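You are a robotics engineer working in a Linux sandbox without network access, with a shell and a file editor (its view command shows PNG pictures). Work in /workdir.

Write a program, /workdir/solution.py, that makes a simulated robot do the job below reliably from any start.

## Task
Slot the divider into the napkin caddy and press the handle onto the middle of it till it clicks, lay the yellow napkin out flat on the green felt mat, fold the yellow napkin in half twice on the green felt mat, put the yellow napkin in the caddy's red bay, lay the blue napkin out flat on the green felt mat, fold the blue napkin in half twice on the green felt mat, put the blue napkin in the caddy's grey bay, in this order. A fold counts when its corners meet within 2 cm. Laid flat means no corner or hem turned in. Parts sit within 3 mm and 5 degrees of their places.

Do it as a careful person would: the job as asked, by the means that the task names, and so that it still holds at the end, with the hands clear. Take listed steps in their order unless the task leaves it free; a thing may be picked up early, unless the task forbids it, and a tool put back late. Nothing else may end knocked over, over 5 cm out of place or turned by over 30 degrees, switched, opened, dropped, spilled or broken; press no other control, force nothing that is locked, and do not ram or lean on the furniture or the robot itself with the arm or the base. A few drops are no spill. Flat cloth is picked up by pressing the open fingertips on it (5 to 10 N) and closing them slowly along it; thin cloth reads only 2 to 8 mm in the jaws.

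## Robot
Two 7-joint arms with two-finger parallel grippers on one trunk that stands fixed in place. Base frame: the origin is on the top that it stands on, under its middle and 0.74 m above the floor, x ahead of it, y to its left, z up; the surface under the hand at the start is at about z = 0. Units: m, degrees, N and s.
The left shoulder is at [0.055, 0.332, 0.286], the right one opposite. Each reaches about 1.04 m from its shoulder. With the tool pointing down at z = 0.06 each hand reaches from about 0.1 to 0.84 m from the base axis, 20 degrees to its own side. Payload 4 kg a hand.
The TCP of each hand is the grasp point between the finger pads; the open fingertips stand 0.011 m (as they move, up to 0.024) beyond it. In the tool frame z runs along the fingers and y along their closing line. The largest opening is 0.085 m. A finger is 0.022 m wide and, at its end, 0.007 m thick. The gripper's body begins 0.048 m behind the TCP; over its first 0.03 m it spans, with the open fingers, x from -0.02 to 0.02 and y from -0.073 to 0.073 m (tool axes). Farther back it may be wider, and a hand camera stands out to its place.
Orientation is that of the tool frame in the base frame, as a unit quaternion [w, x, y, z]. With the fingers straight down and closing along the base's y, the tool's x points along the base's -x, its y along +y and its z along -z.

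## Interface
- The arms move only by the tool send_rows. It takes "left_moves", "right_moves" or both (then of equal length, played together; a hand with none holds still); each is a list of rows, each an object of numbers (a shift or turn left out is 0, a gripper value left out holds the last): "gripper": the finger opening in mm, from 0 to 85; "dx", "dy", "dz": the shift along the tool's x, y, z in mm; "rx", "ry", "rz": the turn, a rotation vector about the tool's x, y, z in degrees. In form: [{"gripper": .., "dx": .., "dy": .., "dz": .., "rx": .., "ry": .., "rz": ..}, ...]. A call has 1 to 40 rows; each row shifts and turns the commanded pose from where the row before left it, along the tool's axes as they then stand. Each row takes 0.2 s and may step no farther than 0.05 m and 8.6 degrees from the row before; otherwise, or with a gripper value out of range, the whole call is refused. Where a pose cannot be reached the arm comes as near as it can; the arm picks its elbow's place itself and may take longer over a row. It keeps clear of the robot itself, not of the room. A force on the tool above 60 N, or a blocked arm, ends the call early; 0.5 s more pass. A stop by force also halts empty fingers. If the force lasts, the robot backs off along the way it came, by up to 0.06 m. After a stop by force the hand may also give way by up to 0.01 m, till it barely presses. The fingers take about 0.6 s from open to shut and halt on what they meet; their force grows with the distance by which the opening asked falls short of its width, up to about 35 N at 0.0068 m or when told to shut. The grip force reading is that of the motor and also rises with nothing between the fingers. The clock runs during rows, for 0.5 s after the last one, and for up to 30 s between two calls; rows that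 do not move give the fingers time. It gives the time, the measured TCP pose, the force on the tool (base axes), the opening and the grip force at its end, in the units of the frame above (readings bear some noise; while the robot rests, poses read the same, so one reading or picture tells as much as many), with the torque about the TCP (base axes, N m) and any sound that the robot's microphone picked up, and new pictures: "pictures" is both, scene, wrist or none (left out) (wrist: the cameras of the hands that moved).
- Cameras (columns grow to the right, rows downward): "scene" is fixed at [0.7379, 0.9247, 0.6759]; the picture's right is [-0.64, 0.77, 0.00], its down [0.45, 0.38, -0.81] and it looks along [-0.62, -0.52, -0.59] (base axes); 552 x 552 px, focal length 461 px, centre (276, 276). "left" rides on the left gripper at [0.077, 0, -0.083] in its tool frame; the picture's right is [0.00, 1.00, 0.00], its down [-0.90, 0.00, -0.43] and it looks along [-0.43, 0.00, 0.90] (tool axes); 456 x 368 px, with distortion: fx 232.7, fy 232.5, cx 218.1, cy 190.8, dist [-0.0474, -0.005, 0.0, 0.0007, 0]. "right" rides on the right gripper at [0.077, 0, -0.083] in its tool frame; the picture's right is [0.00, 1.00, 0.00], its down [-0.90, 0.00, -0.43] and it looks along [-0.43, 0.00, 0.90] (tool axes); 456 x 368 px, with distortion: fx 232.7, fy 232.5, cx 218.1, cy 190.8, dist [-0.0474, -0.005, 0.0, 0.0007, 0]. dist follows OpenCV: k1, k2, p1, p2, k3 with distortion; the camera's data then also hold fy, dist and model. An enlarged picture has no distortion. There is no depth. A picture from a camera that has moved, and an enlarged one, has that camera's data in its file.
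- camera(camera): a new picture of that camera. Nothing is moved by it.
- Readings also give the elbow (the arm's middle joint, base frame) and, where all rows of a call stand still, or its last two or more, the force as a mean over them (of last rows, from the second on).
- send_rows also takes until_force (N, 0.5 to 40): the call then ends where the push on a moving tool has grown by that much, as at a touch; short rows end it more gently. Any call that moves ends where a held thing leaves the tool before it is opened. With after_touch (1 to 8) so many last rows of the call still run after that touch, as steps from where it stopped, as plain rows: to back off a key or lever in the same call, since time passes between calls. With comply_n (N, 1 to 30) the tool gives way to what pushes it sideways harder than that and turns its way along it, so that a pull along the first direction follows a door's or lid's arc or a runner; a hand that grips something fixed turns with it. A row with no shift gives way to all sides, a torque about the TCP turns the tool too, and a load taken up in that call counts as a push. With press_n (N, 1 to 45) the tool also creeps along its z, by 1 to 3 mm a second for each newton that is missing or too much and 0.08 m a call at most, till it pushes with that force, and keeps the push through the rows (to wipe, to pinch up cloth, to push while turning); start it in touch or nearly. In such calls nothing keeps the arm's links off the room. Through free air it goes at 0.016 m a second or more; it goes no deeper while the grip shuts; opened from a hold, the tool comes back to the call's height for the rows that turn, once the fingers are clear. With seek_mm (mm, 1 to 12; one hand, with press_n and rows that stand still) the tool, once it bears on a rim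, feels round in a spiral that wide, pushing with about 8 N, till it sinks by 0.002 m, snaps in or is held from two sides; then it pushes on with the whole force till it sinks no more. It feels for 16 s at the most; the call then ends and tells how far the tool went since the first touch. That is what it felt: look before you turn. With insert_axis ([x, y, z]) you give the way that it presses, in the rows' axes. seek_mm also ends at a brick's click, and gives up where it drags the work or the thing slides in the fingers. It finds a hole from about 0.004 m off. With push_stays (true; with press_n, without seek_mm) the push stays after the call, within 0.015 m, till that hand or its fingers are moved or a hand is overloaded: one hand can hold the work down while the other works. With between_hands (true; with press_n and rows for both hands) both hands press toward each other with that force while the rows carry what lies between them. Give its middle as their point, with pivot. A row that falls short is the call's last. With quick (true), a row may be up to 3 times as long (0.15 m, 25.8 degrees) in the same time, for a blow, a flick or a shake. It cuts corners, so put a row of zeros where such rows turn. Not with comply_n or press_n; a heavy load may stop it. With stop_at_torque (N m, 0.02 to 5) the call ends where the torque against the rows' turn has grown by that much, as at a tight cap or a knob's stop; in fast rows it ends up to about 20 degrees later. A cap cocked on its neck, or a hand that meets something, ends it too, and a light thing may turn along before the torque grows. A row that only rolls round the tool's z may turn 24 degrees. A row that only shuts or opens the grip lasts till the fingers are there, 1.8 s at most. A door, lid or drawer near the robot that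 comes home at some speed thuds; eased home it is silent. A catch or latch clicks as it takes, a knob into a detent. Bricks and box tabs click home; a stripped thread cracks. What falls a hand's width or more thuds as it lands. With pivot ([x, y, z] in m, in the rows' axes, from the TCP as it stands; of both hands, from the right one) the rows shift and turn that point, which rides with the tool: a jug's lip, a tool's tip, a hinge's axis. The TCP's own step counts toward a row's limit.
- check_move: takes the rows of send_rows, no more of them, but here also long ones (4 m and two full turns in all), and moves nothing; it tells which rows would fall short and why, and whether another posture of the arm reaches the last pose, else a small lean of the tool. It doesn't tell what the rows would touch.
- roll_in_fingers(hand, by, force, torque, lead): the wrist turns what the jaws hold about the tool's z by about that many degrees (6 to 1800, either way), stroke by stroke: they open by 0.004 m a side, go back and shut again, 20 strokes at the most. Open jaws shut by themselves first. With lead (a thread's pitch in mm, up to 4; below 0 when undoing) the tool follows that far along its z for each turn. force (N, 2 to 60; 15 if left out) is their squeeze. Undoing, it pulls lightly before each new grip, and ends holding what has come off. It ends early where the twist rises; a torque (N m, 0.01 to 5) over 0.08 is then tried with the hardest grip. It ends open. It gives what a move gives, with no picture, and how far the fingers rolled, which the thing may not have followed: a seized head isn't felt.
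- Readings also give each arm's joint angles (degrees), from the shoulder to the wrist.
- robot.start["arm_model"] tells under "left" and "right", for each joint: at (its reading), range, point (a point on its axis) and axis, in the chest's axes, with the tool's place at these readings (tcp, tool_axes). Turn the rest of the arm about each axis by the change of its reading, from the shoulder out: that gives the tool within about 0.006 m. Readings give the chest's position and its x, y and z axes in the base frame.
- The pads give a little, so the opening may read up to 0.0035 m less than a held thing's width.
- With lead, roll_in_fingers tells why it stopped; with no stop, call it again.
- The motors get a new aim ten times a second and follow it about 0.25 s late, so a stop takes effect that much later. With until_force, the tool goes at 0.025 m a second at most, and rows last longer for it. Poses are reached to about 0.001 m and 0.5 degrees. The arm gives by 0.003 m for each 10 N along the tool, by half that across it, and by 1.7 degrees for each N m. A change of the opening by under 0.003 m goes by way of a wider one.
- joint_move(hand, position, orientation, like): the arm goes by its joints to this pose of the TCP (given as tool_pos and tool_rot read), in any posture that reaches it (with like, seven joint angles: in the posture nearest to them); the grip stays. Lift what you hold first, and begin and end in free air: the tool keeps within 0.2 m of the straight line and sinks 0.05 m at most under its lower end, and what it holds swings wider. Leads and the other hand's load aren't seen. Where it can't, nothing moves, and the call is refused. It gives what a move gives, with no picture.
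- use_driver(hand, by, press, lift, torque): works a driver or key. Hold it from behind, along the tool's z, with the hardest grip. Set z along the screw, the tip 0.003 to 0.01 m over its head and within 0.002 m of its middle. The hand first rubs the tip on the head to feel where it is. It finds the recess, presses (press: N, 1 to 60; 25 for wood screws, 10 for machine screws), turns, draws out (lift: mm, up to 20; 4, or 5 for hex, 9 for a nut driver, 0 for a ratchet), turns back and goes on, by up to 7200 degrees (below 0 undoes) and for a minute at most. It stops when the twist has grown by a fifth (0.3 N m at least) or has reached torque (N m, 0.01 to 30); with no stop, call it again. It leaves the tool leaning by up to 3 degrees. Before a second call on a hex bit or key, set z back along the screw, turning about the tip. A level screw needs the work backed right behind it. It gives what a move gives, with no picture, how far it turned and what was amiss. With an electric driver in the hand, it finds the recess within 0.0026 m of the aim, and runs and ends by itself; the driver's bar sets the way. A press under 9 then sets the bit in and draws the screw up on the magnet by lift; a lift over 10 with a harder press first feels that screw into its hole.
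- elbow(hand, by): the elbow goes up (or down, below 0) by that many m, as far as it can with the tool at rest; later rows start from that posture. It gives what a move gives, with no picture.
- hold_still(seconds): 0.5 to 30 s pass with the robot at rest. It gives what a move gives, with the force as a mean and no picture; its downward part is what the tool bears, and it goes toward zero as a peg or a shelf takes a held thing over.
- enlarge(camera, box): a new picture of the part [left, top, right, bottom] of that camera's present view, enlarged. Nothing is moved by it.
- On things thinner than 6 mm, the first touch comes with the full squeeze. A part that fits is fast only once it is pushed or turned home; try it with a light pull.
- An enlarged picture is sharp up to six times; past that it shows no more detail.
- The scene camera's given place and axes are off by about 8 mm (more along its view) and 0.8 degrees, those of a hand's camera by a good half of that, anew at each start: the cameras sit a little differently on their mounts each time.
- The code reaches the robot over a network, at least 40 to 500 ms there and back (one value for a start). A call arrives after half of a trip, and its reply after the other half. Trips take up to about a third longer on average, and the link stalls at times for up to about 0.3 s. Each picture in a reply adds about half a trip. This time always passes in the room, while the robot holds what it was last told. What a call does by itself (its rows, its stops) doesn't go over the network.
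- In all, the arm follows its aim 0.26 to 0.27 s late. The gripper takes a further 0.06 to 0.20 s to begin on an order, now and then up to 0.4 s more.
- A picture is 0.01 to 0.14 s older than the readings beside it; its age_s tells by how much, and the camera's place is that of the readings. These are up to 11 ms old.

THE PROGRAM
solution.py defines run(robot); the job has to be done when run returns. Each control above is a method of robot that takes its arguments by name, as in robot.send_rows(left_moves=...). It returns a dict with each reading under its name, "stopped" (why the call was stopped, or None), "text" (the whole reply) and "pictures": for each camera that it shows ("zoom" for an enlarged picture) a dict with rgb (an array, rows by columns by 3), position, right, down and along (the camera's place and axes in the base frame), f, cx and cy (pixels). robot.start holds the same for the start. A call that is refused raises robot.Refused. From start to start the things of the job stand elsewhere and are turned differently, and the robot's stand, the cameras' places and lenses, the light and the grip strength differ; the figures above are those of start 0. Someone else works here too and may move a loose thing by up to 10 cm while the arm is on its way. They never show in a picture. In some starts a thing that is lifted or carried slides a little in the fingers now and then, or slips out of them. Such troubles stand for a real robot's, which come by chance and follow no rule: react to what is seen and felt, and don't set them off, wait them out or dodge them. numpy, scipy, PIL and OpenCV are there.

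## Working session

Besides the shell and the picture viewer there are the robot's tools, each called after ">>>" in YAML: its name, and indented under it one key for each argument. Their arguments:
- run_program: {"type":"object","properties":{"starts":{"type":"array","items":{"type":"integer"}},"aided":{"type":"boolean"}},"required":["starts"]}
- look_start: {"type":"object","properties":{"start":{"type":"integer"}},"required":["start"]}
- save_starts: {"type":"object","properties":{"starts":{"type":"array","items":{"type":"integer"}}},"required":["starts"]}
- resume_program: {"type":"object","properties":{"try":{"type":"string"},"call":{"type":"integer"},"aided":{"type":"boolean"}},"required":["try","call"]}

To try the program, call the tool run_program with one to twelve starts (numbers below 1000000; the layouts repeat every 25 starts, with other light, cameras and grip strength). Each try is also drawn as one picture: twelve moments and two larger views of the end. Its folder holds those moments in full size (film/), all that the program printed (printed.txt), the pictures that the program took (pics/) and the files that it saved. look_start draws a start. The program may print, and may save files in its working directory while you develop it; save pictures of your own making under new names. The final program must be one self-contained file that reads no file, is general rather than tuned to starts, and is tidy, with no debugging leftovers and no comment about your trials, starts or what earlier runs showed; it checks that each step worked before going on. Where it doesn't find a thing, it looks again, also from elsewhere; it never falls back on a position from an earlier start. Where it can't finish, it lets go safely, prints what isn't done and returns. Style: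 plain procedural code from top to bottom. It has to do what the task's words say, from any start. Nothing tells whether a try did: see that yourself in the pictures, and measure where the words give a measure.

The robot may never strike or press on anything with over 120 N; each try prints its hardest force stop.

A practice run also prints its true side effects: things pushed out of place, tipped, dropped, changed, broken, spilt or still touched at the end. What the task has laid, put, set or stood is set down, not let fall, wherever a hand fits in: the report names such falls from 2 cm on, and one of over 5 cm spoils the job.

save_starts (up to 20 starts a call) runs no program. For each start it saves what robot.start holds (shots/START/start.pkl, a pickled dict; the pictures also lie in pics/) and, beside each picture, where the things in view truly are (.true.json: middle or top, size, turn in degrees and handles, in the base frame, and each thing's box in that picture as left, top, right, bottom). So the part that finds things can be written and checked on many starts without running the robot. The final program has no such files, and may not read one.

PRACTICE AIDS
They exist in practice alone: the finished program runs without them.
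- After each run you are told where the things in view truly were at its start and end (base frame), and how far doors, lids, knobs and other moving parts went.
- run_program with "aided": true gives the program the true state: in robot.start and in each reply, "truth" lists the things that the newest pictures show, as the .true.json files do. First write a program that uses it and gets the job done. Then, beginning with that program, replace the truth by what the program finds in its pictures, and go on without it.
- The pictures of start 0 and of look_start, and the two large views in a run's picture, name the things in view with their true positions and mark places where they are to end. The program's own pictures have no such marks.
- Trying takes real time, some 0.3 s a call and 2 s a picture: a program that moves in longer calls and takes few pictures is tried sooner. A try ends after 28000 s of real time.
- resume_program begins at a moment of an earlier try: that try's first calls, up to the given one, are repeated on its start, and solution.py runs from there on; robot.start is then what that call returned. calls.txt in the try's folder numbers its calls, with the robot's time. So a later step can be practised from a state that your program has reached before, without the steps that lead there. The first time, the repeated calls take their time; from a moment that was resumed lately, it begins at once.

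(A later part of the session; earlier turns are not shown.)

```bash
cd /workdir && cat src/40_caddy.py src/90_dev.py exp/c2.py; cat tools/b.sh tools/log.sh tools/last.sh tools/build.py
```

```text
# ---------------------------------------------------------------- putting the caddy together

# The parts' places in the caddy's axes, and the tool's poses on them in their own.
DIVIDER_SEAT = np.array([0, 0, FLOOR + DIVIDER_HALF[2] - CADDY_HALF[2]]), turn("z", 90)
HANDLE_SEAT = np.array([0, 0, 0.054]), turn("z", 90)
BY_THE_END = np.array([-0.096, 0, 0]), np.array([[0, 0, 1], [0, -1, 0], [1, 0, 0]])
BY_THE_TOP = np.array([0, 0, 0.032]), np.diag([1, -1, -1])
ROUND_THE_HANDLE = np.array([0, 0, 0.016]), np.diag([1, -1, -1])
HALF_TURN = np.zeros(3), turn("z", 180)


def corners_of(pose, half):
    return pose[0] + (np.array(list(np.ndindex(2, 2, 2))) * 2 - 1) * half @ pose[1].T


def across_the_width(divider):
    """The tool's pose, in the divider's axes, that grasps the lying divider from above without touching the table."""
    down = -np.sign(divider[1][2, 1])
    return np.array([0, -down * max(0.004, MAT_TOP + 0.0185 - divider[0][2]), 0]), turn("x", -90 * down)


def either_way(pose):
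    return [stance_of(pose), stance_of(joined(pose, HALF_TURN))]


def refind_caddy(views):
    """Measure the caddy anew; look for it if it is no longer where it was."""
    (pose, share), = fit_things(views, [(caddy_edges, STATE["caddy"], LYING)], (0.008, 0.003))
    dev_log("refind", pose[0], heading(pose[1][:, 0]), share)  # DEV
    if share < 0.25 or np.linalg.norm(pose[0] - STATE["caddy"][0]) > 0.004:
        scene = snapshot("scene")
        pose = rough_caddy(scene)
        if pose is None:
            raise Setback("the caddy is not in sight")
        (pose, share), = fit_things(views + [scene], [(caddy_edges, pose, LYING)], (0.015, 0.006, 0.003))
    note_caddy(pose)


def rough_divider(view):
    a, thick, b = DIVIDER_HALF
    for z, near in ((RIM, STATE["caddy"][0]), (MAT_TOP, STATE["mat"][0])):
        pose, score = find_shape(view, [("wood", z + 2 * thick, [(0, 0, a + 0.025, b + 0.025, -0.7), (0, 0, a, b, 1)])], near, 0.2, 180)
        over_caddy = (np.abs(joined(inverse(STATE["caddy"]), pose)[0]) < CADDY_HALF)[:2].all()
        dev_log("rough divider", pose[0], heading(pose[1][:, 0]), score)  # DEV
        if score > 0.55 and over_caddy == (z == RIM):
            return pose[0] + (z + thick) * UP, pose[1] @ turn("x", 90)
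    return None


def exact_divider(view, guess):
    (pose, share), = fit_things([view], [(divider_edges, guess, (0.02, 0, 0.02, 0, 10, 0))], (0.008, 0.004, 0.002))
    dev_fit("divider", [view], pose, share)  # DEV
    return pose if share > 0.3 else None


def rough_handle(view):
    a, b, high = HANDLE_HALF
    pattern = [(0, 0, a + 0.02, b + 0.02, -0.4), (0, 0, a + 0.004, b + 0.004, 0), (0, 0, a - 0.002, b - 0.002, 1)]
    pose, score = find_shape(view, [("brown", FLOOR + 2 * high, pattern)], STATE["caddy"][0] - (0, 0.06, 0), 0.22, 180, 0.002)
    dev_log("rough handle", pose[0], heading(pose[1][:, 0]), score)  # DEV
    return (pose[0] + (FLOOR + high) * UP, pose[1]) if score > 0.5 else None


def exact_handle(view, guess):
    """The handle's pose from its top face, seen from above."""
    grid = level_grid((0, 0), 0.075, HANDLE_HALF[2] - 0.001, 0.0003)[180:-180]
    rgb, seen = sample(view, guess[0] + grid @ guess[1].T)
    face = largest(opened(closed(coloured(cv2.GaussianBlur(rgb, (0, 0), 1.5), "brown") & seen, 2), 16))
    dev_img("handle", np.where(face[..., None], rgb + 40, rgb))  # DEV
    if face.sum() < 1000:
        return None
    middle, size, angle = cv2.minAreaRect((grid[face][:, :2] * 1000).astype(np.float32))
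    points = grid[face][:, :2]
    slope = np.polyfit(*points.T, 1)[0]
    dev_log("exact handle", middle, size, points.mean(0), joined(guess, (np.r_[points.mean(0), 0], np.eye(3)))[0], heading(guess[1][:, 0]) + np.degrees(slope))  # DEV
    if abs(max(size) / 1000 - 2 * HANDLE_HALF[0]) > 0.005 or abs(min(size) / 1000 - 2 * HANDLE_HALF[1]) > 0.005:
        return None
    return joined(guess, (np.r_[points.mean(0), 0], turn("z", np.degrees(slope))))


def find_part(name, rough, exact, half, height):
    """Find a lying part and measure it from straight above. Gives its pose and that picture."""
    middle = STATE["caddy"][0]
    pose = search(rough, look_down("left", middle, 0.36, -90), [middle, STATE["mat"][0]], name)
    look_down("left", pose[0], height, heading(pose[1][:, 0] * -np.sign(pose[1][1, 0])))
    view = close_up("left", corners_of(pose, half + 0.03))
    pose = exact(view, pose)
    if pose is None:
        raise Setback(f"the {name} is not where it was seen")
    return pose, view


def find_divider():
    """The pose of the lying divider, with its z pointing away from the notches."""
    pose, view = find_part("divider", rough_divider, exact_divider, DIVIDER_HALF, 0.29)

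    def contrast(side):
        points = np.array([[[end * x, 0, side * z] for x in np.linspace(0.081, 0.102, 22)] for end in (1, -1) for z in (0.023, 0.026, 0.029)])
        return sample(view, pose[0] + DIVIDER_HALF[1] * UP + points @ pose[1].T)[0].std(1).sum()

    dev_log("notches", contrast(-1), contrast(1))  # DEV
    return pose if contrast(-1) > contrast(1) else (pose[0], pose[1] @ turn("y", 180))


def shut_on(hand, thickness, name):
    set_grip([hand], 0, wait=2)
    if not -0.0045 < opening(hand) - thickness < 0.002:
        raise Setback(f"the {hand} hand did not get hold of the {name}")


def pick_up(name, pose, exact, grasp, width, thickness):
    """Grasp a part from above with the left hand and lift it. Gives its pose in the tool's axes."""
    options = either_way(joined(pose, grasp))
    above = easiest("left", [at_height(s, 0.115) for s in options], [0, 0])
    low = min(options, key=lambda s: abs(wrap(s[3] - above[3])))
    travel({"left": above}, grip=width, settle=0)
    move({"left": [drawn_back(low, 0.04)]}, step=0.025, settle=3)
    seen = exact(snapshot("left"), pose)
    if seen is None or np.linalg.norm(seen[0] - pose[0]) > 0.004 or seen[1][:, 0] @ pose[1][:, 0] < 0.998:
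        raise Setback(f"the {name} has been moved")
    if move({"left": [low]}, step=0.005, until_force=10):
        raise Setback(f"the fingers met something beside the {name}")
    shut_on("left", thickness, name)
    held = joined(inverse(measured("left")), pose)
    move({"left": [drawn_back(low, 0.02)]}, step=0.01, settle=0)
    return held[0] * [1, 0, 1], held[1].round()


def turn_upright(held):
    """Pass the divider to the right hand and back, low over the mat, so that the left one holds its top edge."""
    best = np.inf, None
    for x, y, swing, tilt in ((x, y, swing, tilt) for x in (0.3, 0.34) for y in (0.34, 0.4) for swing in (90, 70) for tilt in (25, 35)):
        upright = np.array([x, y, 0.075 + 0.0013 * tilt]), turn("ZY", (swing, tilt))
        for ends, roll, right_flip, left_flip in np.ndindex(2, 2, 2, 2):
            flat = upright[0], upright[1] @ turn("x", 90 - 180 * roll)
            first = stance_of(joined(flat, inverse(joined(held, HALF_TURN) if ends else held)))
            if np.hypot(*first[4:]) > 60:
                continue
            taken, turned = (either_way(joined(pose, BY_THE_END))[right_flip] for pose in (flat, upright))
            turned[3] = taken[3] + wrap(turned[3] - taken[3])
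            last = either_way(joined(upright, BY_THE_TOP))[left_flip]
            left = arm_body("left", *pose_of([first, drawn_back(first, 0.09), drawn_back(last, 0.06), last]))
            right = arm_body("right", *pose_of([taken, (taken + turned) / 2, turned, turned]))
            ease = min(left[2].min(), right[2].min(), (gap_between(left, right).min() - 0.008) / 0.025)
            rolls = np.abs(np.diff([joints_at("left", STATE["aim"]["left"])[5], *left[3][:, 5]])).sum() + np.abs(np.diff(right[3][:, 5])).sum()
            cost = 5 * max(0, 1 - ease) + rolls / 300 + tilt / 100 + 0.3 * right_flip
            if cost < best[0]:
                best = cost, (first, taken, turned, last)
    first, taken, turned, last = best[1]
    dev_log("hand-over", best)  # DEV
    move({"left": [at_height(present("left"), 0.1)]}, settle=0)
    travel({"left": first, "right": drawn_back(taken, 0.1)}, step=0.03)
    set_grip(["right"], 40, wait=0)
    move({"right": [taken]}, step=0.02, settle=3)
    dev_snap("take", first[:3], 0.15); dev_truth("caddy divider")  # DEV
    shut_on("right", 2 * DIVIDER_HALF[1], "divider")
    set_grip(["left"], 85)
    move({"left": [drawn_back(first, 0.09)]}, step=0.025, settle=0)
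    move({"right": [turned]})
    travel({"left": drawn_back(last, 0.06)}, grip=40)
    move({"left": [last]}, step=0.015, settle=3)
    dev_snap("give", first[:3], 0.15); dev_truth("caddy divider")  # DEV
    shut_on("left", 2 * DIVIDER_HALF[1], "divider")
    set_grip(["right"], 40)
    move({"right": [drawn_back(turned, 0.09)]}, step=0.025, settle=0)
    return inverse(BY_THE_TOP)


def hold_over(seat, held, height, near_yaw):
    """The left hand's stance that holds a part this high over its seat."""
    options = [stance_of(joined(joined(STATE["caddy"], place), inverse(held))) for place in (seat, joined(seat, HALF_TURN))]
    return min(options, key=lambda s: abs(wrap(s[3] - near_yaw))) + np.r_[height * UP, 0, 0, 0]


def measure_divider(held, yaw):
    """Hold the divider over the felt and see how it sits between the pads."""
    shown = stance(STATE["mat"][0][:2] + (0.13, 0.03), 0.052, yaw)
    travel({"left": at_height(shown, 0.1), "right": REST["right"]}, step=0.03, settle=0)
    move({"left": [shown]}, step=0.02, settle=4)
    pose = joined(measured("left"), held)
    views = [close_up("scene", corners_of(pose, DIVIDER_HALF + 0.03))]
    (pose, share), = fit_things(views, [(divider_edges, pose, (0.005, 0, 0.005, 0, 3, 0))], (0.02, 0.006, 0.002))
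    dev_fit("held", views, pose, share); dev_log("expected", joined(measured("left"), held)[0]); dev_truth("caddy divider")  # DEV
    return joined(inverse(measured("left")), pose)


def slot_divider():
    divider = find_divider()
    held = turn_upright(pick_up("divider", divider, exact_divider, across_the_width(divider), 85, 2 * DIVIDER_HALF[2]))
    high = easiest("left", [hold_over(DIVIDER_SEAT, held, 0.075, yaw) for yaw in (90, -90)], [0, 0], REST["right"])
    measure_divider(held, high[3])
    move({"left": [at_height(present("left", high[3]), high[2]), high]}, step=0.03, settle=0)
    move({"left": [hold_over(DIVIDER_SEAT, held, 0.052, high[3])]}, step=0.02, settle=4)
    dev_mark("hover")  # DEV
    refind_caddy([close_up("scene", corners_of(STATE["caddy"], CADDY_HALF + 0.03)), snapshot("left")])
    dev_truth("caddy divider")  # DEV
    move({"left": [hold_over(DIVIDER_SEAT, held, 0.039, high[3])]}, step=0.01, settle=3)
    seat = hold_over(DIVIDER_SEAT, held, 0, high[3])
    move({"left": [seat - [0, 0, 0.003, 0, 0, 0]]}, step=0.003, until_force=8)
    if stance_of(measured("left"))[2] > seat[2] + 0.003:
        send({"left": [{"dz": 0.0}] * 3}, press_n=15, seek_mm=4)
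    dev_snap("seated", seat[:3], 0.15); dev_truth("caddy divider")  # DEV
    set_grip(["left"], 30)
    move({"left": [at_height(seat, 0.13)]}, step=0.025, settle=0)
    STATE["fitted"] = 1
    note_caddy(STATE["caddy"])


def press_handle():
    handle, _ = find_part("handle", rough_handle, exact_handle, HANDLE_HALF, 0.25)
    held = pick_up("handle", handle, exact_handle, ROUND_THE_HANDLE, 42, 2 * HANDLE_HALF[1])
    move({"left": [at_height(present("left"), 0.115)]}, step=0.03, settle=0)
    high = easiest("left", [hold_over(HANDLE_SEAT, held, 0.05, yaw) for yaw in (90, -90)], [0, 0])
    travel({"left": high}, settle=0)
    move({"left": [hold_over(HANDLE_SEAT, held, 0.03, high[3])]}, step=0.02, settle=4)
    dev_mark("hover2")  # DEV
    exact_handle(snapshot("left"), joined(measured("left"), held))
    dev_truth("caddy handle")  # DEV
    move({"left": [hold_over(HANDLE_SEAT, held, 0.018, high[3])]}, step=0.01, settle=3)
    seat = hold_over(HANDLE_SEAT, held, 0, high[3])
    move({"left": [seat - [0, 0, 0.003, 0, 0, 0]]}, step=0.002, until_force=6)
    for force in (10, 20, 32):
        send({"left": [{"dz": 0.0}] * 6}, press_n=force)
        dev_snap("pressed", seat[:3], 0.08); dev_truth("caddy handle"); dev_log(STATE["reply"]["text"][-200:])  # DEV
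    set_grip(["left"], 42)
    move({"left": [at_height(seat, 0.14)]}, step=0.025, settle=0)
    STATE["fitted"] = 2
    note_caddy(STATE["caddy"])


# ---------------------------------------------------------------- DEV
import pickle, os, time, traceback, sys
np.set_printoptions(precision=4, suppress=True, linewidth=220)
DEV = {"n": 0, "calls": 0, "truth": {}, "t0": time.time()}
def dev_log(*a):
    if DEV.get("offline"):
        if DEV["offline"] > 1: print(*a)
        return
    with open("log.txt", "a") as f: print("[%d %.0fs]" % (DEV["calls"], STATE["reply"]["t"]), *[round(float(x), 4) if isinstance(x, (float, np.floating)) else x for x in a], file=f)
def dev_view(view):
    DEV["n"] += 1
    view["id"] = "%03d_%s_%s" % (DEV["calls"], view["camera"], sys._getframe(2).f_code.co_name)
    view["truth"] = dict(DEV["truth"]); view["mat"] = STATE.get("mat"); view["caddy"] = STATE.get("caddy")
    os.makedirs("v", exist_ok=True)
    pickle.dump(view, open("v/%s.pkl" % view["id"], "wb"))
def dev_img(name, rgb):
    if DEV.get("offline"): DEV["img"] = rgb; return
    os.makedirs("d", exist_ok=True)
    cv2.imwrite("d/%03d_%s.png" % (DEV["calls"], name), np.clip(rgb, 0, 255).astype(np.uint8)[:, :, ::-1])
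def dev_snap(name, p, half=0.2, camera="scene"):
    p = np.r_[p, 0][:3]
    v = close_up(camera, [p + half * np.array(d) for d in np.r_[np.eye(3), -np.eye(3)]])
    im = v["rgb"].copy()
    for n, t in DEV["truth"].items():
        if n.endswith("napkin"):
            for i, u in enumerate(project(v, t["own_corners"]).astype(int)):
                cv2.circle(im, tuple(map(int, u)), 3, (255, 0, 0), 1); cv2.putText(im, str(i), (int(u[0]) + 4, int(u[1]) - 4), 0, 0.45, (255, 0, 0))
    dev_img(name, im)
def dev_truth(name, tag=""):
    t = DEV["truth"].get(name)
    if t:
        dev_log("TRUTH", tag, name, *[t[k] for k in ("own_corners", "lies_open", "top_z", "centre", "yaw", "tilt") if k in t])
    return t
def dev_mark(tag):
    dev_log("MARK", tag, "real", round(time.time() - DEV["t0"]))
    pickle.dump({k: v for k, v in STATE.items() if k != "robot"}, open("state_%03d.pkl" % DEV["calls"], "wb"))
class DevRobot:
    def __init__(self, robot):
        self.r = robot; self.start = robot.start; self.Refused = robot.Refused
        DEV["truth"].update({t["name"]: t for t in robot.start.get("truth", [])})
    def __getattr__(self, name):
        def call(**kw):
            r = getattr(self.r, name)(**kw); DEV["calls"] += 1
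            DEV["truth"].update({t["name"]: t for t in r.get("truth", [])})
            if "t" in r:
                hs = [h for h in HANDS if h + "_moves" in kw or kw.get("hand") == h]
                st = [f.name for f in traceback.extract_stack()[:-1] if f.filename.endswith("solution.py") and f.name not in ("send", "play", "run")]
                extra = {k: r[k] for k in r if not k.startswith(("left_", "right_", "chest", "stopped")) and "allow" not in k and k not in ("text", "t", "truth", "pictures")}
                with open("calls.log", "a") as f:
                    print(DEV["calls"], r["t"], ">".join(st[-3:]), [len(v) for k, v in kw.items() if k.endswith("moves")][:1], {k: v for k, v in kw.items() if not k.endswith("moves")} or "",
                          *["%s %s w%.1f F%s j%d/%d" % (h[0].upper(), ",".join("%.1f" % (1000 * x) for x in r[h + "_tool_pos"]), ",".join("%.1f" % x for x in r[h + "_contact_force"]) and 1000 * r[h + "_grip_width"], ",".join("%.1f" % x for x in r[h + "_contact_force"]), r[h + "_joint angles"][1], r[h + "_joint angles"][2]) for h in hs], (r["stopped"] or "")[:110], extra or "", file=f)
            return r
        return call
def dev_resume(robot):
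    """Restore the state that was saved at the moment this run resumes from."""
    import glob
    if robot.start.get("t", 1) == 0: return False
    for f in sorted(glob.glob("/workdir/runs/*/state_*.pkl"), reverse=True):
        s = pickle.load(open(f, "rb"))
        if -0.3 < robot.start["t"] - s["reply"]["t"] < 6 and all(np.allclose(s["reply"][h + "_joint angles"], robot.start[h + "_joint angles"], atol=0.8) for h in HANDS):
            STATE.update(s); STATE.update(robot=robot, reply=robot.start); DEV["calls"] = int(f[-7:-4]); dev_log("RESUMED", f); return True
    raise SystemExit("no state %s" % {k: v for k, v in robot.start.items() if k == "t" or "joint" in k})
def dev_napkin(name, nap, colour, picks=(), tips=None, truth=None):
    im = np.clip(nap["rgb"] * 1.4, 0, 255).astype(np.uint8).copy()
    px = lambda p: tuple(int(v) for v in cell_of(nap, np.asarray(p)[:2]))
    for p in nap["outline"][::4]: im[px(p)[::-1]] = (255, 255, 255)
    for t in tips if tips is not None else tips_of(nap):
        cv2.circle(im, px(t["at"]), 2, (0, 255, 255), 1)
        cv2.putText(im, "%d" % (100 * t["score"] if "score" in t else t["angle"]), px(t["at"] - 0.018 * t["inward"] + [-0.008, 0.004]), 0, 0.38, (0, 255, 255))
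    t = (truth or DEV["truth"]).get(colour + " napkin")
    for i, c in enumerate(t["own_corners"] if t else []):
        cv2.circle(im, px(c), 4, (255, 0, 0), 1); cv2.putText(im, str(i), px(np.array(c) + [0.005, -0.003, 0]), 0, 0.45, (255, 0, 0))
    for p in picks: cv2.drawMarker(im, px(p), (255, 0, 255), cv2.MARKER_TILTED_CROSS, 8, 2)
    c = np.clip(cell_of(nap, (nap["outline"].min(0) + nap["outline"].max(0)) / 2), 200, max(200, len(im) - 200))
    dev_img(name, im[c[1] - 200:c[1] + 200, c[0] - 200:c[0] + 200])
def dev_tips(tag, hands=HANDS, half=0.05):
    for h in hands:
        p, r = measured(h); dev_snap(tag + h[0], p + 0.024 * r[:, 2] + 0.015 * r[:, 0], half, h)
def dev_fit(name, views, pose, share):
    dev_log("fit", name, pose[0], round(heading(pose[1][:, 0]), 2), "tilt", round(np.degrees(pose[1][2, 0]), 2), round(share, 2))
    for j, v in enumerate(views):
        im = np.clip(v["rgb"] * 1.3, 0, 255).astype(np.uint8)
        for (i, w, line, sights, count), miss in zip(*DEV["seen"]):
            if w is v:
                a, b = project(v, pose[0] + line @ pose[1].T)
                for u in (a, b): cv2.circle(im, tuple(int(round(x)) for x in u), 2, (0, 128, 255), 1)
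                for u, m in zip(project(v, v["pos"] + sights @ v["axes"]), miss):
                    cv2.circle(im, tuple(int(round(x)) for x in u), 1, (0, 255, 0) if abs(m) < 1.2 else (255, 0, 255), -1)
        dev_img("fit%s%d" % (name, j), im)
def dev_error():
    e = sys.exc_info()
    dev_log("ERROR", repr(e[1]), " > ".join("%s:%d" % (f.name, f.lineno) for f in traceback.extract_tb(e[2])[-5:]))
def run(robot):
    robot=DevRobot(robot);begin(robot)
    try:
        survey();dev_mark('survey');dev_truth('napkin caddy')
        slot_divider();dev_mark('divider');press_handle();dev_mark('handle')
    except Exception: dev_error()
cd /workdir; cat exp/common.py exp/$1.py > /tmp/main.py; python3 tools/build.py dev /tmp/main.py && [ -n "$2" ] && python3 -u tools/dry.py $2 v > /tmp/dry.txt 2>&1; [ -n "$2" ] && (grep -q "dry ok" /tmp/dry.txt && tail -n 1 /tmp/dry.txt || (grep ease /tmp/dry.txt | tail -n 2; grep -v "  ease" /tmp/dry.txt | grep -v "\^\^\|~~" | tail -n 7 | cut -c1-200))
cd /workdir; date +%T; P=$(ls -d runs/* | tail -n 1 | cut -c1-8); for R in $P*; do [ -n "$2" ] && [[ ! $R =~ start($2)$ ]] && continue; echo "== $R"; sed 's/yellow napkin //;s/blue napkin //;s/np.float64//g;s/array//g;s/  */ /g' $R/log.txt | grep -v RESUMED | grep -E "${1:-.}" | cut -c1-${3:-170}; done
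cd /workdir; date +%T; R=$(ls -d runs/* | tail -n 1); grep -E "${3:-pinch \[|stopped|reach}" $R/calls.log | cut -c1-190; sed 's/yellow napkin //;s/blue napkin //' $R/log.txt | grep -v RESUMED | cut -c1-190; rm -f view/a.png; python3 tools/mont.py a ${1:-5} ${2:-340} $R/d/*.png
import sys,glob,re
# build.py dev [main file] | final
parts=sorted(glob.glob('/workdir/src/[1-8]*.py'))
s=''.join(open(p).read() for p in parts)
if sys.argv[1]=='final':
    s=''.join(l for l in s.splitlines(True) if not l.rstrip().endswith('# DEV')).rstrip()+'\n'
else:
    s+=open('/workdir/src/90_dev.py').read()
    open('/workdir/tools/sol.py','w').write(s)
    if len(sys.argv)>2: s+=open(sys.argv[2]).read()
compile(s,'s','exec')
if sys.argv[1]!='lib': open('/workdir/solution.py','w').write(s)
```

```bash
cd /workdir && bash tools/b.sh c2; cat src/50_cloth.py exp/common.py exp/e8.py exp/e13.py exp/e14.py exp/e15.py
```

```text
# ---------------------------------------------------------------- seeing a napkin

CELL = 0.001


def napkin_in(view, colour, middle, half=0.3, z=MAT_TOP + 0.002):
    """The napkin as seen from above: picture, mask and outline (anticlockwise, a point each mm), or None."""
    grid = level_grid(middle, half, z, CELL)
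    rgb, seen = sample(view, grid)
    smooth = cv2.GaussianBlur(rgb, (0, 0), 0.8)
    dyed = opened(coloured(smooth, colour) & seen, 1)
    body = largest(opened(closed(dyed, 5), 3))
    if body.sum() < 600:
        return None
    felt = opened(coloured(smooth, "felt") & seen, 2)
    near = cv2.dilate(body.astype(np.uint8), disc(8)) > 0
    mask = closed(dyed & near, 5)
    if felt.sum() > 500:
        inside = (np.abs((grid[..., :2] - STATE["mat"][:2]) @ turn("z", STATE["mat"][2])[:2, :2]) < STATE["mat"][3:] / 2 - 0.004).all(-1)
        stripes = inside & near & seen & (smooth[..., 0] > 1.7 * np.median(smooth[felt][:, 0]))
        mask = (mask & ~inside) | closed((dyed & near) | stripes, 2)
    mask = ndimage.binary_fill_holes(largest(opened(mask, 1)))
    contour = max(cv2.findContours(mask.astype(np.uint8), cv2.RETR_EXTERNAL, cv2.CHAIN_APPROX_NONE)[0], key=len)[::-1, 0]
    line = ndimage.gaussian_filter1d(grid[contour[:, 1], contour[:, 0], :2], 1.2, axis=0, mode="wrap")
    run_ = np.r_[0, np.cumsum(np.linalg.norm(np.diff(line, axis=0), axis=1))]
    outline = np.stack([np.interp(np.arange(0, run_[-1], CELL), run_, c) for c in line.T], 1)
    hidden = cv2.erode(seen.astype(np.uint8), disc(3), borderValue=0) == 0
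    return {"rgb": rgb, "mask": mask, "origin": grid[0, 0, :2], "outline": outline, "middle": grid[mask][:, :2].mean(0),
            "area": mask.sum() * CELL ** 2, "hidden": hidden, "whole": (mask & hidden).sum() < 12, "eye": view["pos"]}


def cell_of(napkin, xy):
    return np.clip(np.round((np.asarray(xy) - napkin["origin"]) / CELL).astype(int), 0, len(napkin["mask"]) - 1)


def tips_of(napkin):
    """The outline's convex points, each with its place, its angle, and the directions of its two sides."""
    line = napkin["outline"]

    def bend(span):
        ahead, behind = np.roll(line, -span, 0) - line, line - np.roll(line, span, 0)
        return wrap(np.degrees(np.arctan2(ahead[:, 1], ahead[:, 0]) - np.arctan2(behind[:, 1], behind[:, 0])))

    sharp = bend(6) + bend(16)
    tips = []
    for i in np.flatnonzero((sharp == ndimage.maximum_filter1d(sharp, 21, mode="wrap")) & (sharp > 55)):
        sides = [unit(line[(i + 24 * way) % len(line)] - line[(i + 4 * way) % len(line)]) for way in (1, -1)]
        column, row = cell_of(napkin, line[i])
        if not napkin["hidden"][row, column]:
            tips.append({"at": line[i], "index": i, "sides": sides, "inward": unit(sides[0] + sides[1]), "sharp": sharp[i],
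                         "angle": np.degrees(np.arccos(np.clip(sides[0] @ sides[1], -1, 1)))})
    return tips


def look_at_napkin(colour, near):
    """Look down on the napkin, which is expected near a point, with the hand that is better placed."""
    hand = "left" if near[1] > 0.27 else "right"
    travel({hand: viewpoint(hand, near, 0.46 if hand == "left" else 0.36, other=REST[OTHER[hand]]), OTHER[hand]: REST[OTHER[hand]]}, grip=85, settle=3)
    napkin = napkin_in(snapshot(hand), colour, near)
    low, high = napkin["outline"].min(0) - 0.02, napkin["outline"].max(0) + 0.02
    return napkin_in(close_up(hand, [[x, y, 0] for x in (low[0], high[0]) for y in (low[1], high[1])]), colour, napkin["middle"])


# ---------------------------------------------------------------- handling cloth

SIDE = 0.27
PINCH_MM = 30


def pinch_stance(xy, yaw, lean):
    """Fingertips on the table at a point, leaning about the closing line so that both touch."""
    edge = 0.009 * np.clip(lean / 10, -1, 1)
    return stance(xy + edge * np.cos(np.radians(lean)) * toward(yaw), MAT_TOP + abs(edge * np.sin(np.radians(lean))), yaw, lean * toward(yaw))


def touch_down(stances, width, press):
    """Set the fingertips on the cloth and press."""
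    move({hand: [drawn_back(s, 0.025), drawn_back(s, 0.004)] for hand, s in stances.items()}, step=0.02, grip=width, settle=1)
    for _ in range(5):
        send({hand: [{"dz": 0.0}] * 3 for hand in stances}, press_n=press)
        if all(STATE["reply"][hand + "_contact_force"][2] > 0.65 * press for hand in stances):
            return
    raise Setback("the fingertips felt no table")


def pinch(stances, width=PINCH_MM, press=6):
    """Press the open fingertips on the cloth and shut them along it."""
    touch_down(stances, width, press)
    send({hand: [{"gripper": width / 2}, {"gripper": 0.0}, {"dz": 0.0}] for hand in stances}, press_n=press)


def let_go(hands, mm=35):
    set_grip(hands, mm)
    shift(hands, (0, 0, 0.07), step=0.02, settle=0)


def plan_pair(first, second, hold):
    """Which hand pinches which point and how: the two ways (lists of stances) from the table to holding it up."""
    plans = []
    for points in ({"left": first, "right": second}, {"left": second, "right": first}):
        line = points["left"] - points["right"]
        swing, middle, half = wrap(90 - heading(line)), (first + second) / 2, np.linalg.norm(line) / 2
        options = {}
        for hand, sign in (("left", 1), ("right", -1)):
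            ways, costs = [], []
            for flip in (0, 180):
                for twist in (0, 20, -20, 40, -40, 65, -65):
                    for lean in (0, 12, -12, 22, -22, 32, -32, 42, -42):
                        a = pinch_stance(points[hand], heading(line) + flip + twist, lean)
                        b = stance(hold + [0, sign * half], 0.27, heading(line) + flip + swing, (0, -20) if hand == "left" else (10, 30))
                        way = [a, at_height(a, 0.08)]
                        for k in (0.25, 0.5, 0.75, 1):
                            way.append(way[1] + k * (b - way[1]))
                            way[-1][:2] = middle + k * (hold - middle) + sign * half * toward(heading(line) + k * swing)
                            way[-1][2] = 0.08 + 0.19 * min(1, 2 * k)
                        ways.append(way)
                        costs.append((twist / 40) ** 2 + (lean / 40) ** 2 + 0.5 * ((flip == 0) == (hand == "left")))
            options[hand] = []
            for i in np.argsort(costs):
                body = arm_body(hand, *track_through(ways[i], 2))
                if body[2].min() > 0.1 and np.abs(np.diff(body[3], axis=0)).max() < 90:
                    options[hand].append((costs[i] + 2 * max(0, 1 - body[2].min()), ways[i], body))
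            options[hand].sort(key=lambda option: option[0])
        pairs = sorted(((a, b) for a in options["left"][:30] for b in options["right"][:30]), key=lambda p: p[0][0] + p[1][0])
        for left, right in pairs:
            if gap_between(left[2], right[2]).min() > 0.018:
                plans.append((left[0] + right[0] + abs(swing) / 120, {"left": left[1], "right": right[1]}))
                break
    return min(plans, key=lambda plan: plan[0]) if plans else None


def stretch():
    """Draw the hands apart till the cloth between them is taut; gives their distance."""
    span = present("left")[1] - present("right")[1]
    more = (0.37 - span) / 2
    taut = move({"left": [present("left") + [0, more, 0, 0, 0, 0]], "right": [present("right") - [0, more, 0, 0, 0, 0]]}, step=0.003, until_force=2.5)
    dev_log("stretch", span, taut, present("left")[1] - present("right")[1], opening("left"), opening("right"))  # DEV
    return present("left")[1] - present("right")[1]


def lay_down(end_x, middle_y, depth):
    """Lower the hanging cloth while drawing it toward the robot, so that it trails out flat."""
    half = (present("left")[1] - present("right")[1]) / 2 - 0.002
    ways = {}
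    for hand, sign in (("left", 1), ("right", -1)):
        now, y, options = present(hand), middle_y + sign * half, []
        for twist in (0, 20, -20, 40, -40):
            for lean in (0, 10, 20, 30, 40):
                for forward in (0, 10, 20):
                    top = np.r_[end_x + depth + 0.05, y, depth + 0.02, now[3:]]
                    end = stance((end_x, y), MAT_TOP + 0.008, now[3] + twist, (-forward, -sign * lean))
                    options.append(((twist / 30) ** 2 + ((lean - 15) / 25) ** 2 + (forward / 20) ** 2, [top, end + [0.035, 0, 0.012, 0, 0, 0], end]))
        scored = [(cost + 3 * max(0, 1 - ease) + 100 * (ease < 0), way) for cost, way in options for ease in [arm_body(hand, *track_through([now, *way], 4))[2].min()]]
        best = min(scored, key=lambda entry: entry[0])
        dev_log("lay", hand, best[0], best[1][-1])  # DEV
        ways[hand] = best[1]
    move({hand: way[:1] for hand, way in ways.items()}, step=0.02, settle=4)
    dev_snap("hang", [end_x + depth, middle_y, 0.14], 0.2)  # DEV
    move({hand: way[1:] for hand, way in ways.items()}, step=0.025)
    dev_snap("laid", [end_x + 0.1, middle_y, 0.03], 0.2)  # DEV
    let_go(HANDS)


def drag_onto_mat(point, inward):
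    """Lift the napkin by one point and trail it out across the mat."""
    options = [(pinch_stance(point, heading(inward) + twist, lean), (wrap(twist, 180) / 60) ** 2 + (lean / 30) ** 2)
               for twist in range(0, 360, 20) for lean in (0, 12, -12, 24, -24, 36, -36)]
    grasp = easiest("right", *zip(*options), REST["left"])
    travel({"right": at_height(grasp, 0.1), "left": REST["left"]}, grip=PINCH_MM)
    pinch({"right": grasp})
    x, y = STATE["mat"][0] + 0.07, STATE["mat"][1]
    shift(["right"], (0, 0, 0.15), settle=0)
    travel({"right": stance((x, 0.25), 0.36, 80, (10, 30))}, settle=0)
    move({"right": [stance((x, 0.52), 0.35, 80, (18, 58))]}, step=0.03, settle=3)
    move({"right": [stance((x, 0.21), 0.03, 80, (0, 10)), stance((x, 0.18), 0.012, 80, (0, 10))]}, step=0.03)
    let_go(["right"])


N='yellow napkin'
def top(tag,near=(0.3,0.36)):
    nap=look_at_napkin('yellow',near);dev_napkin('top',nap,'yellow');dev_snap('side',np.r_[nap['middle'],0.02],0.15)
    return np.array(dev_truth(N,tag)['own_corners'])[:,:2]
def corners():
    snapshot('scene');return np.array(dev_truth(N)['own_corners'])[:,:2]
def seat(ways):
    out={}
    for h,w in ways.items():
        x=pose_of(w[0])[1][:,0];off=0.009*np.clip(x[2]/0.17,-1,1)*x
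        out[h]=[s+np.r_[off,0,0,0] for s in w]
    return out
def part(W,a,b=None): return {h:w[a:b] for h,w in W.items()}
def first(W): return {h:w[0] for h,w in W.items()}
def plough(S,inward,width,press=5,n=5):
    touch_down(S,width,press)
    rows={}
    for h in S:
        d=STATE['aim'][h][1].T@np.r_[inward[h],0]*(width/2-3)/n
        rows[h]=[dict(gripper=width*(1-k/n),dx=d[0],dy=d[1],dz=d[2]) for k in range(1,n+1)]+[{'dz':0.}]*3
    send(rows,press_n=press)
def rise(hands,by,step=0.01):
    try: shift(hands,(0,0,by),step=step)
    except Setback as e: dev_log('rise',e)
    for h in hands: STATE['aim'][h]=measured(h)
def run(robot):
    robot=DevRobot(robot);dev_resume(robot)
    C=corners()
    s=pinch_stance(C[1]+[0.012,-0.004],45,-22)
    travel({'left':at_height(s,0.08)},grip=0);touch_down({'left':s},0,3)
    move({'left':[present('left')+[-0.025,0.02,0,0,0,0]]},step=0.006,press_n=3,settle=0);shift(['left'],(0,0,0.07))
    C=corners()
    a,b=(C[0]+C[1])/2,(C[2]+C[3])/2;c=(a+b)/2;y0=heading(a-b);half=np.linalg.norm(a-b)/2-0.016
    g=np.array([0.29,0.3]);d=np.array([0,1.]);W={}
    for h,k in (('left',1),('right',-1)):
        S=lambda mid,z,y,r=half-0.002: stance(mid+k*r*toward(y),z,y)
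        W[h]=[S(c,MAT_TOP,y0,half),S(c,0.14,y0),S(g-0.05*d,0.14,y0/2),S(g-0.13*d,0.125,0),S(g-0.07*d,0.107,0),S(g-0.02*d,0.082,0),S(g+0.02*d,0.045,0),S(g+0.045*d,0.014,0)]
    cost,W=fit_ways(W,[(0,15,0),(10,15,15),(10,15,20),(10,20,20),(10,20,20),(10,20,20),(8,20,15),(5,20,10)]);W=seat(W);dev_log(cost,W)
    travel({h:at_height(W[h][0],0.08) for h in HANDS},grip=50)
    pinch(first(W),50);move(part(W,1,4),step=0.02);dev_snap('hang',[0.28,0.2,0.08],0.17);dev_truth(N,'hang')
    move(part(W,4),step=0.015);dev_snap('laid',[0.29,0.3,0.03],0.15)
    set_grip(HANDS,24);move({h:[W[h][-1]+np.r_[0.03*d,0,0,0,0],W[h][-1]+np.r_[0.03*d,0.05,0,0,0]] for h in HANDS},step=0.012)
    C=top('fold1',g);dev_mark('fold1')
def run(robot):
    robot=DevRobot(robot);dev_resume(robot)
    C=corners();n=(C[1]+C[2])/2;u=unit(C[1]-C[2]);v=np.array([-u[1],u[0]]);y0=heading(v)
    R=['right'];L=['left']
    s=pinch_stance(n+0.118*v,y0,-12)
    travel({'left':drawn_back(s,0.07),'right':stance(n-0.05*v,0.06,y0,30*v)},grip=80)
    touch_down({'left':s-[0,0,0.008,0,0,0]},80,7);dev_tips('touch',L,half=0.09)
    send({'left':[{'gripper':float(g)} for g in range(70,-1,-10)]+[{'dz':0.}]},press_n=7);dev_snap('shut',np.r_[n+0.06*v,0.02],0.12);dev_snap('shutr',np.r_[n+0.06*v,0.02],0.1,'right');dev_truth(N,'shut')
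    rise(L,0.01);dev_mark('M')
    for r,z in ((0.108,0.04),(0.085,0.075)):
        move({'left':[stance(n+r*v,z,y0,-25*v)]},step=0.01);dev_snap('up',np.r_[n+0.06*v,0.02],0.12);dev_snap('upr',np.r_[n+0.04*v,0.02],0.1,'right');dev_truth(N,'up');dev_mark('up')
def run(robot):
    robot=DevRobot(robot);dev_resume(robot)
    n=np.array([0.2815,0.2385]);u=unit([0.275,-0.027]);v=np.array([-u[1],u[0]]);y0=heading(v)
    R=['right'];L=['left']
    sl=present('left',y0);sr=stance(n+0.012*v,0.014,y0,25*v)
    move({'right':[at_height(sr,0.06)-np.r_[0.03*v,0,0,0,0],sr-[0,0,0.004,0,0,0]]},grip=66,step=0.02);dev_tips('open',R,0.07)
    send({'right':[{'gripper':float(g),'dz':-0.7} for g in range(55,-1,-11)]+[{'dz':0.}]*2});STATE['aim']['right']=measured('right')
    dev_tips('shut',R,0.07);dev_snap('shut',np.r_[n+0.06*v,0.02],0.12);dev_truth(N,'shut')
    sr=present('right',y0);c=(sl+sr)[:2]/2;half=np.linalg.norm((sl-sr)[:3])/2
    g=np.array([0.31,0.32]);d=np.array([1.,0]);W={}
    for h,k in (('left',1),('right',-1)):
        S=lambda mid,z,y,p=0: stance(mid+k*half*toward(y),z,y,(-36 if k>0 else 14)*toward(y)-p*d)
        W[h]=[S(c,0.07,y0),S(c,0.13,y0),S(g-0.12*d,0.118,90),S(g-0.06*d,0.098,90),S(g-0.015*d,0.075,90,10),S(g+0.02*d,0.045,90,20),S(g+0.04*d,0.022,90,30)]
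    cost,W=fit_ways(W,[(5,5,5),(5,5,8),(5,8,12),(5,8,12),(5,8,12),(5,8,12),(5,8,12)],(0,));dev_log(cost,[W[h][-1] for h in W])
    move(part(W,0,3),step=0.02);dev_snap('hang',np.r_[g-0.12*d,0.08],0.12);dev_truth(N,'hang');dev_mark('hang')
    move(part(W,3),step=0.015);dev_snap('laid',np.r_[g,0.03],0.12);dev_truth(N,'laid')
    set_grip(HANDS,24);move({h:[W[h][-1]+np.r_[0.035*d,0,0,0,0],W[h][-1]+np.r_[0.05*d,0.05,0,0,0]] for h in HANDS},step=0.012)
    C=top('fold2',g);dev_mark('fold2')
def run(robot):
    robot=DevRobot(robot);dev_resume(robot);L=['left']
    def carry(p,inward,w,D,pitch):
        s=stance(p+(D-w/2000)*inward,MAT_TOP,heading(inward)-90,pitch*inward)
        travel({'left':at_height(s,0.07)},grip=w)
        plough({'left':s},{'left':inward},w,6,6);dev_tips('shut',L,half=0.07);rise(L,0.01)
        s=present('left',s[3]);q=s[:2];d=-inward
        S=lambda a,z,lean=0: stance(q+a*d,z,s[3],-lean*d)
        cost,W=fit_ways({'left':[S(-0.02,0.08),S(-0.08,0.15),S(-0.12,0.15),S(-0.06,0.115),S(-0.015,0.08),S(0.015,0.04,10),S(0.03,0.018,20)]},[(5,10,10)]*7,(0,))
        move(part(W,0,3),step=0.02);dev_snap('hang',np.r_[q-0.12*d,0.08],0.12);dev_truth(N,'hang')
        move(part(W,3),step=0.015);e=W['left'][-1]
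        set_grip(L,24);move({'left':[e+np.r_[0.03*d,0,0,0,0],e+np.r_[0.04*d,0.05,0,0,0]]},step=0.012)
        top('laid',(0.32,0.33))
    nap=look_at_napkin('yellow',(0.32,0.33));o=nap['outline'];m=nap['middle']
    e=o[np.abs(o[:,1]-m[1])<0.01];carry(e[e[:,0].argmax()]*[1,0]+[0,m[1]],np.array([-1.,0]),46,0.036,4)
    nap=look_at_napkin('yellow',(0.32,0.33));o=nap['outline']
    carry(o[o.sum(1).argmax()],unit([-1,-1]),50,0.04,4)
```

>>> run_program:
  starts: [0,9]
  aided: true

```text
start 0: the program ran to its end; ended at 145 s after 65 calls; force stops 0; side effects: none; picture: runs/031_start0/film.png
truly, at the start (base frame, m): napkin caddy middle [0.174, 0.669, 0.02], turned -87.0 degrees; caddy divider middle [0.259, 0.673, 0.044], turned -87.0 degrees; caddy handle middle [0.084, 0.664, 0.017], turned -77.0 degrees; yellow napkin middle [0.369, 0.111, 0.013], its own corners [[0.335, 0.021, 0.001], [0.419, 0.082, 0.001], [0.322, 0.215, 0.004], [0.301, 0.093, 0.001]], 34% lying open; green felt mat top [0.25, 0.375, 0.003], turned 90.0 degrees; caddy's red bay top [0.084, 0.664, 0.006], turned -87.0 degrees; blue napkin middle [0.113, 0.09, 0.017], its own corners [[0.11, 0.062, 0.001], [0.029, 0.131, 0.016], [0.061, 0.197, 0.007], [0.239, 0.081, 0.001]], 37% lying open; caddy's grey bay top [0.265, 0.674, 0.006], turned -87.0 degrees; teal sock middle [0.27, -0.11, 0.004], its own corners (two of the hem, then the upper outer ends) [[0.413, -0.142, 0.005], [0.276, -0.044, 0.005], [0.119, -0.122, 0.006], [0.147, -0.172, 0.007]], the middle of its top edge [0.299, -0.114, 0.001], 100% lying open; teal sock middle [0.27, -0.215, 0.004], its own corners (two of the hem, then the upper outer ends) [[0.413, -0.247, 0.005], [0.276, -0.149, 0.005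], [0.119, -0.227, 0.006], [0.147, -0.277, 0.007]], the middle of its top edge [0.299, -0.219, 0.001], 100% lying open
truly, at the end (base frame, m): napkin caddy middle [0.173, 0.67, 0.02], turned -87.0 degrees; caddy divider middle [0.173, 0.67, 0.041], turned 93.0 degrees; caddy handle middle [0.084, 0.666, 0.017], turned -77.0 degrees; yellow napkin middle [0.369, 0.111, 0.013], its own corners [[0.335, 0.021, 0.001], [0.419, 0.082, 0.001], [0.322, 0.215, 0.004], [0.301, 0.093, 0.001]], 34% lying open; green felt mat top [0.25, 0.375, 0.003], turned 90.0 degrees; caddy's red bay top [0.083, 0.666, 0.006], turned -87.0 degrees; blue napkin middle [0.113, 0.09, 0.017], its own corners [[0.11, 0.062, 0.001], [0.029, 0.131, 0.016], [0.061, 0.197, 0.007], [0.239, 0.081, 0.001]], 37% lying open; caddy's grey bay top [0.264, 0.675, 0.006], turned -87.0 degrees; teal sock middle [0.27, -0.11, 0.004], its own corners (two of the hem, then the upper outer ends) [[0.413, -0.142, 0.005], [0.276, -0.044, 0.005], [0.119, -0.122, 0.006], [0.147, -0.172, 0.007]], the middle of its top edge [0.299, -0.114, 0.001], 100% lying open; teal sock middle [0.27, -0.215, 0.004], its own corners (two of the hem, then the upper outer ends) [[0.413, -0.247, 0.005], [0.276, -0.149, 0.005], [0.119, -0.227, 0.006], [0.147, -0.277, 0.007]], the middle of its top edge [0.299, -0.219, 0.001], 100% lying open

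start 9: the program ran to its end; ended at 183 s after 85 calls; force stops 0; side effects: none; picture: runs/031_start9/film.png
truly, at the start (base frame, m): napkin caddy middle [0.144, 0.731, 0.02], turned 91.0 degrees; caddy divider middle [0.059, 0.729, 0.044], turned 91.0 degrees; caddy handle middle [0.234, 0.733, 0.017], turned 101.0 degrees; yellow napkin middle [0.332, 0.2, 0.017], its own corners [[0.347, 0.098, 0.001], [0.402, 0.176, 0.001], [0.246, 0.298, 0.006], [0.27, 0.15, 0.001]], 28% lying open; green felt mat top [0.2, 0.425, 0.003], turned 90.0 degrees; caddy's red bay top [0.235, 0.733, 0.006], turned 91.0 degrees; blue napkin middle [0.082, 0.12, 0.016], its own corners [[0.096, 0.099, 0.004], [-0.004, 0.131, 0.008], [0.003, 0.216, 0.001], [0.193, 0.161, 0.001]], 37% lying open; caddy's grey bay top [0.054, 0.729, 0.006], turned 91.0 degrees; teal sock middle [0.22, -0.06, 0.004], its own corners (two of the hem, then the upper outer ends) [[0.363, -0.092, 0.005], [0.226, 0.006, 0.005], [0.069, -0.072, 0.006], [0.097, -0.122, 0.007]], the middle of its top edge [0.249, -0.064, 0.001], 100% lying open; teal sock middle [0.22, -0.165, 0.004], its own corners (two of the hem, then the upper outer ends) [[0.363, -0.197, 0.005], [0.226, -0.099, 0.005], [0.069, -0.177, 0.006], [0.097, -0.227, 0.007]], the middle of its top edge [0.249, -0.169, 0.001], 100% lying open
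truly, at the end (base frame, m): napkin caddy middle [0.144, 0.731, 0.02], turned 91.0 degrees; caddy divider middle [0.144, 0.731, 0.041], turned 91.0 degrees; caddy handle middle [0.144, 0.731, 0.077], turned -89.0 degrees; yellow napkin middle [0.332, 0.2, 0.017], its own corners [[0.347, 0.098, 0.001], [0.402, 0.176, 0.001], [0.246, 0.298, 0.006], [0.27, 0.15, 0.001]], 28% lying open; green felt mat top [0.2, 0.425, 0.003], turned 90.0 degrees; caddy's red bay top [0.235, 0.732, 0.006], turned 91.0 degrees; blue napkin middle [0.082, 0.12, 0.016], its own corners [[0.096, 0.099, 0.004], [-0.004, 0.131, 0.008], [0.003, 0.216, 0.001], [0.193, 0.161, 0.001]], 37% lying open; caddy's grey bay top [0.053, 0.729, 0.006], turned 91.0 degrees; teal sock middle [0.22, -0.06, 0.004], its own corners (two of the hem, then the upper outer ends) [[0.363, -0.092, 0.005], [0.226, 0.006, 0.005], [0.069, -0.072, 0.006], [0.097, -0.122, 0.007]], the middle of its top edge [0.249, -0.064, 0.001], 100% lying open; teal sock middle [0.22, -0.165, 0.004], its own corners (two of the hem, then the upper outer ends) [[0.363, -0.197, 0.005], [0.226, -0.099, 0.005], [0.069, -0.177, 0.006], [0.097, -0.227, 0.007]], the middle of its top edge [0.249, -0.169, 0.001], 100% lying open
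```

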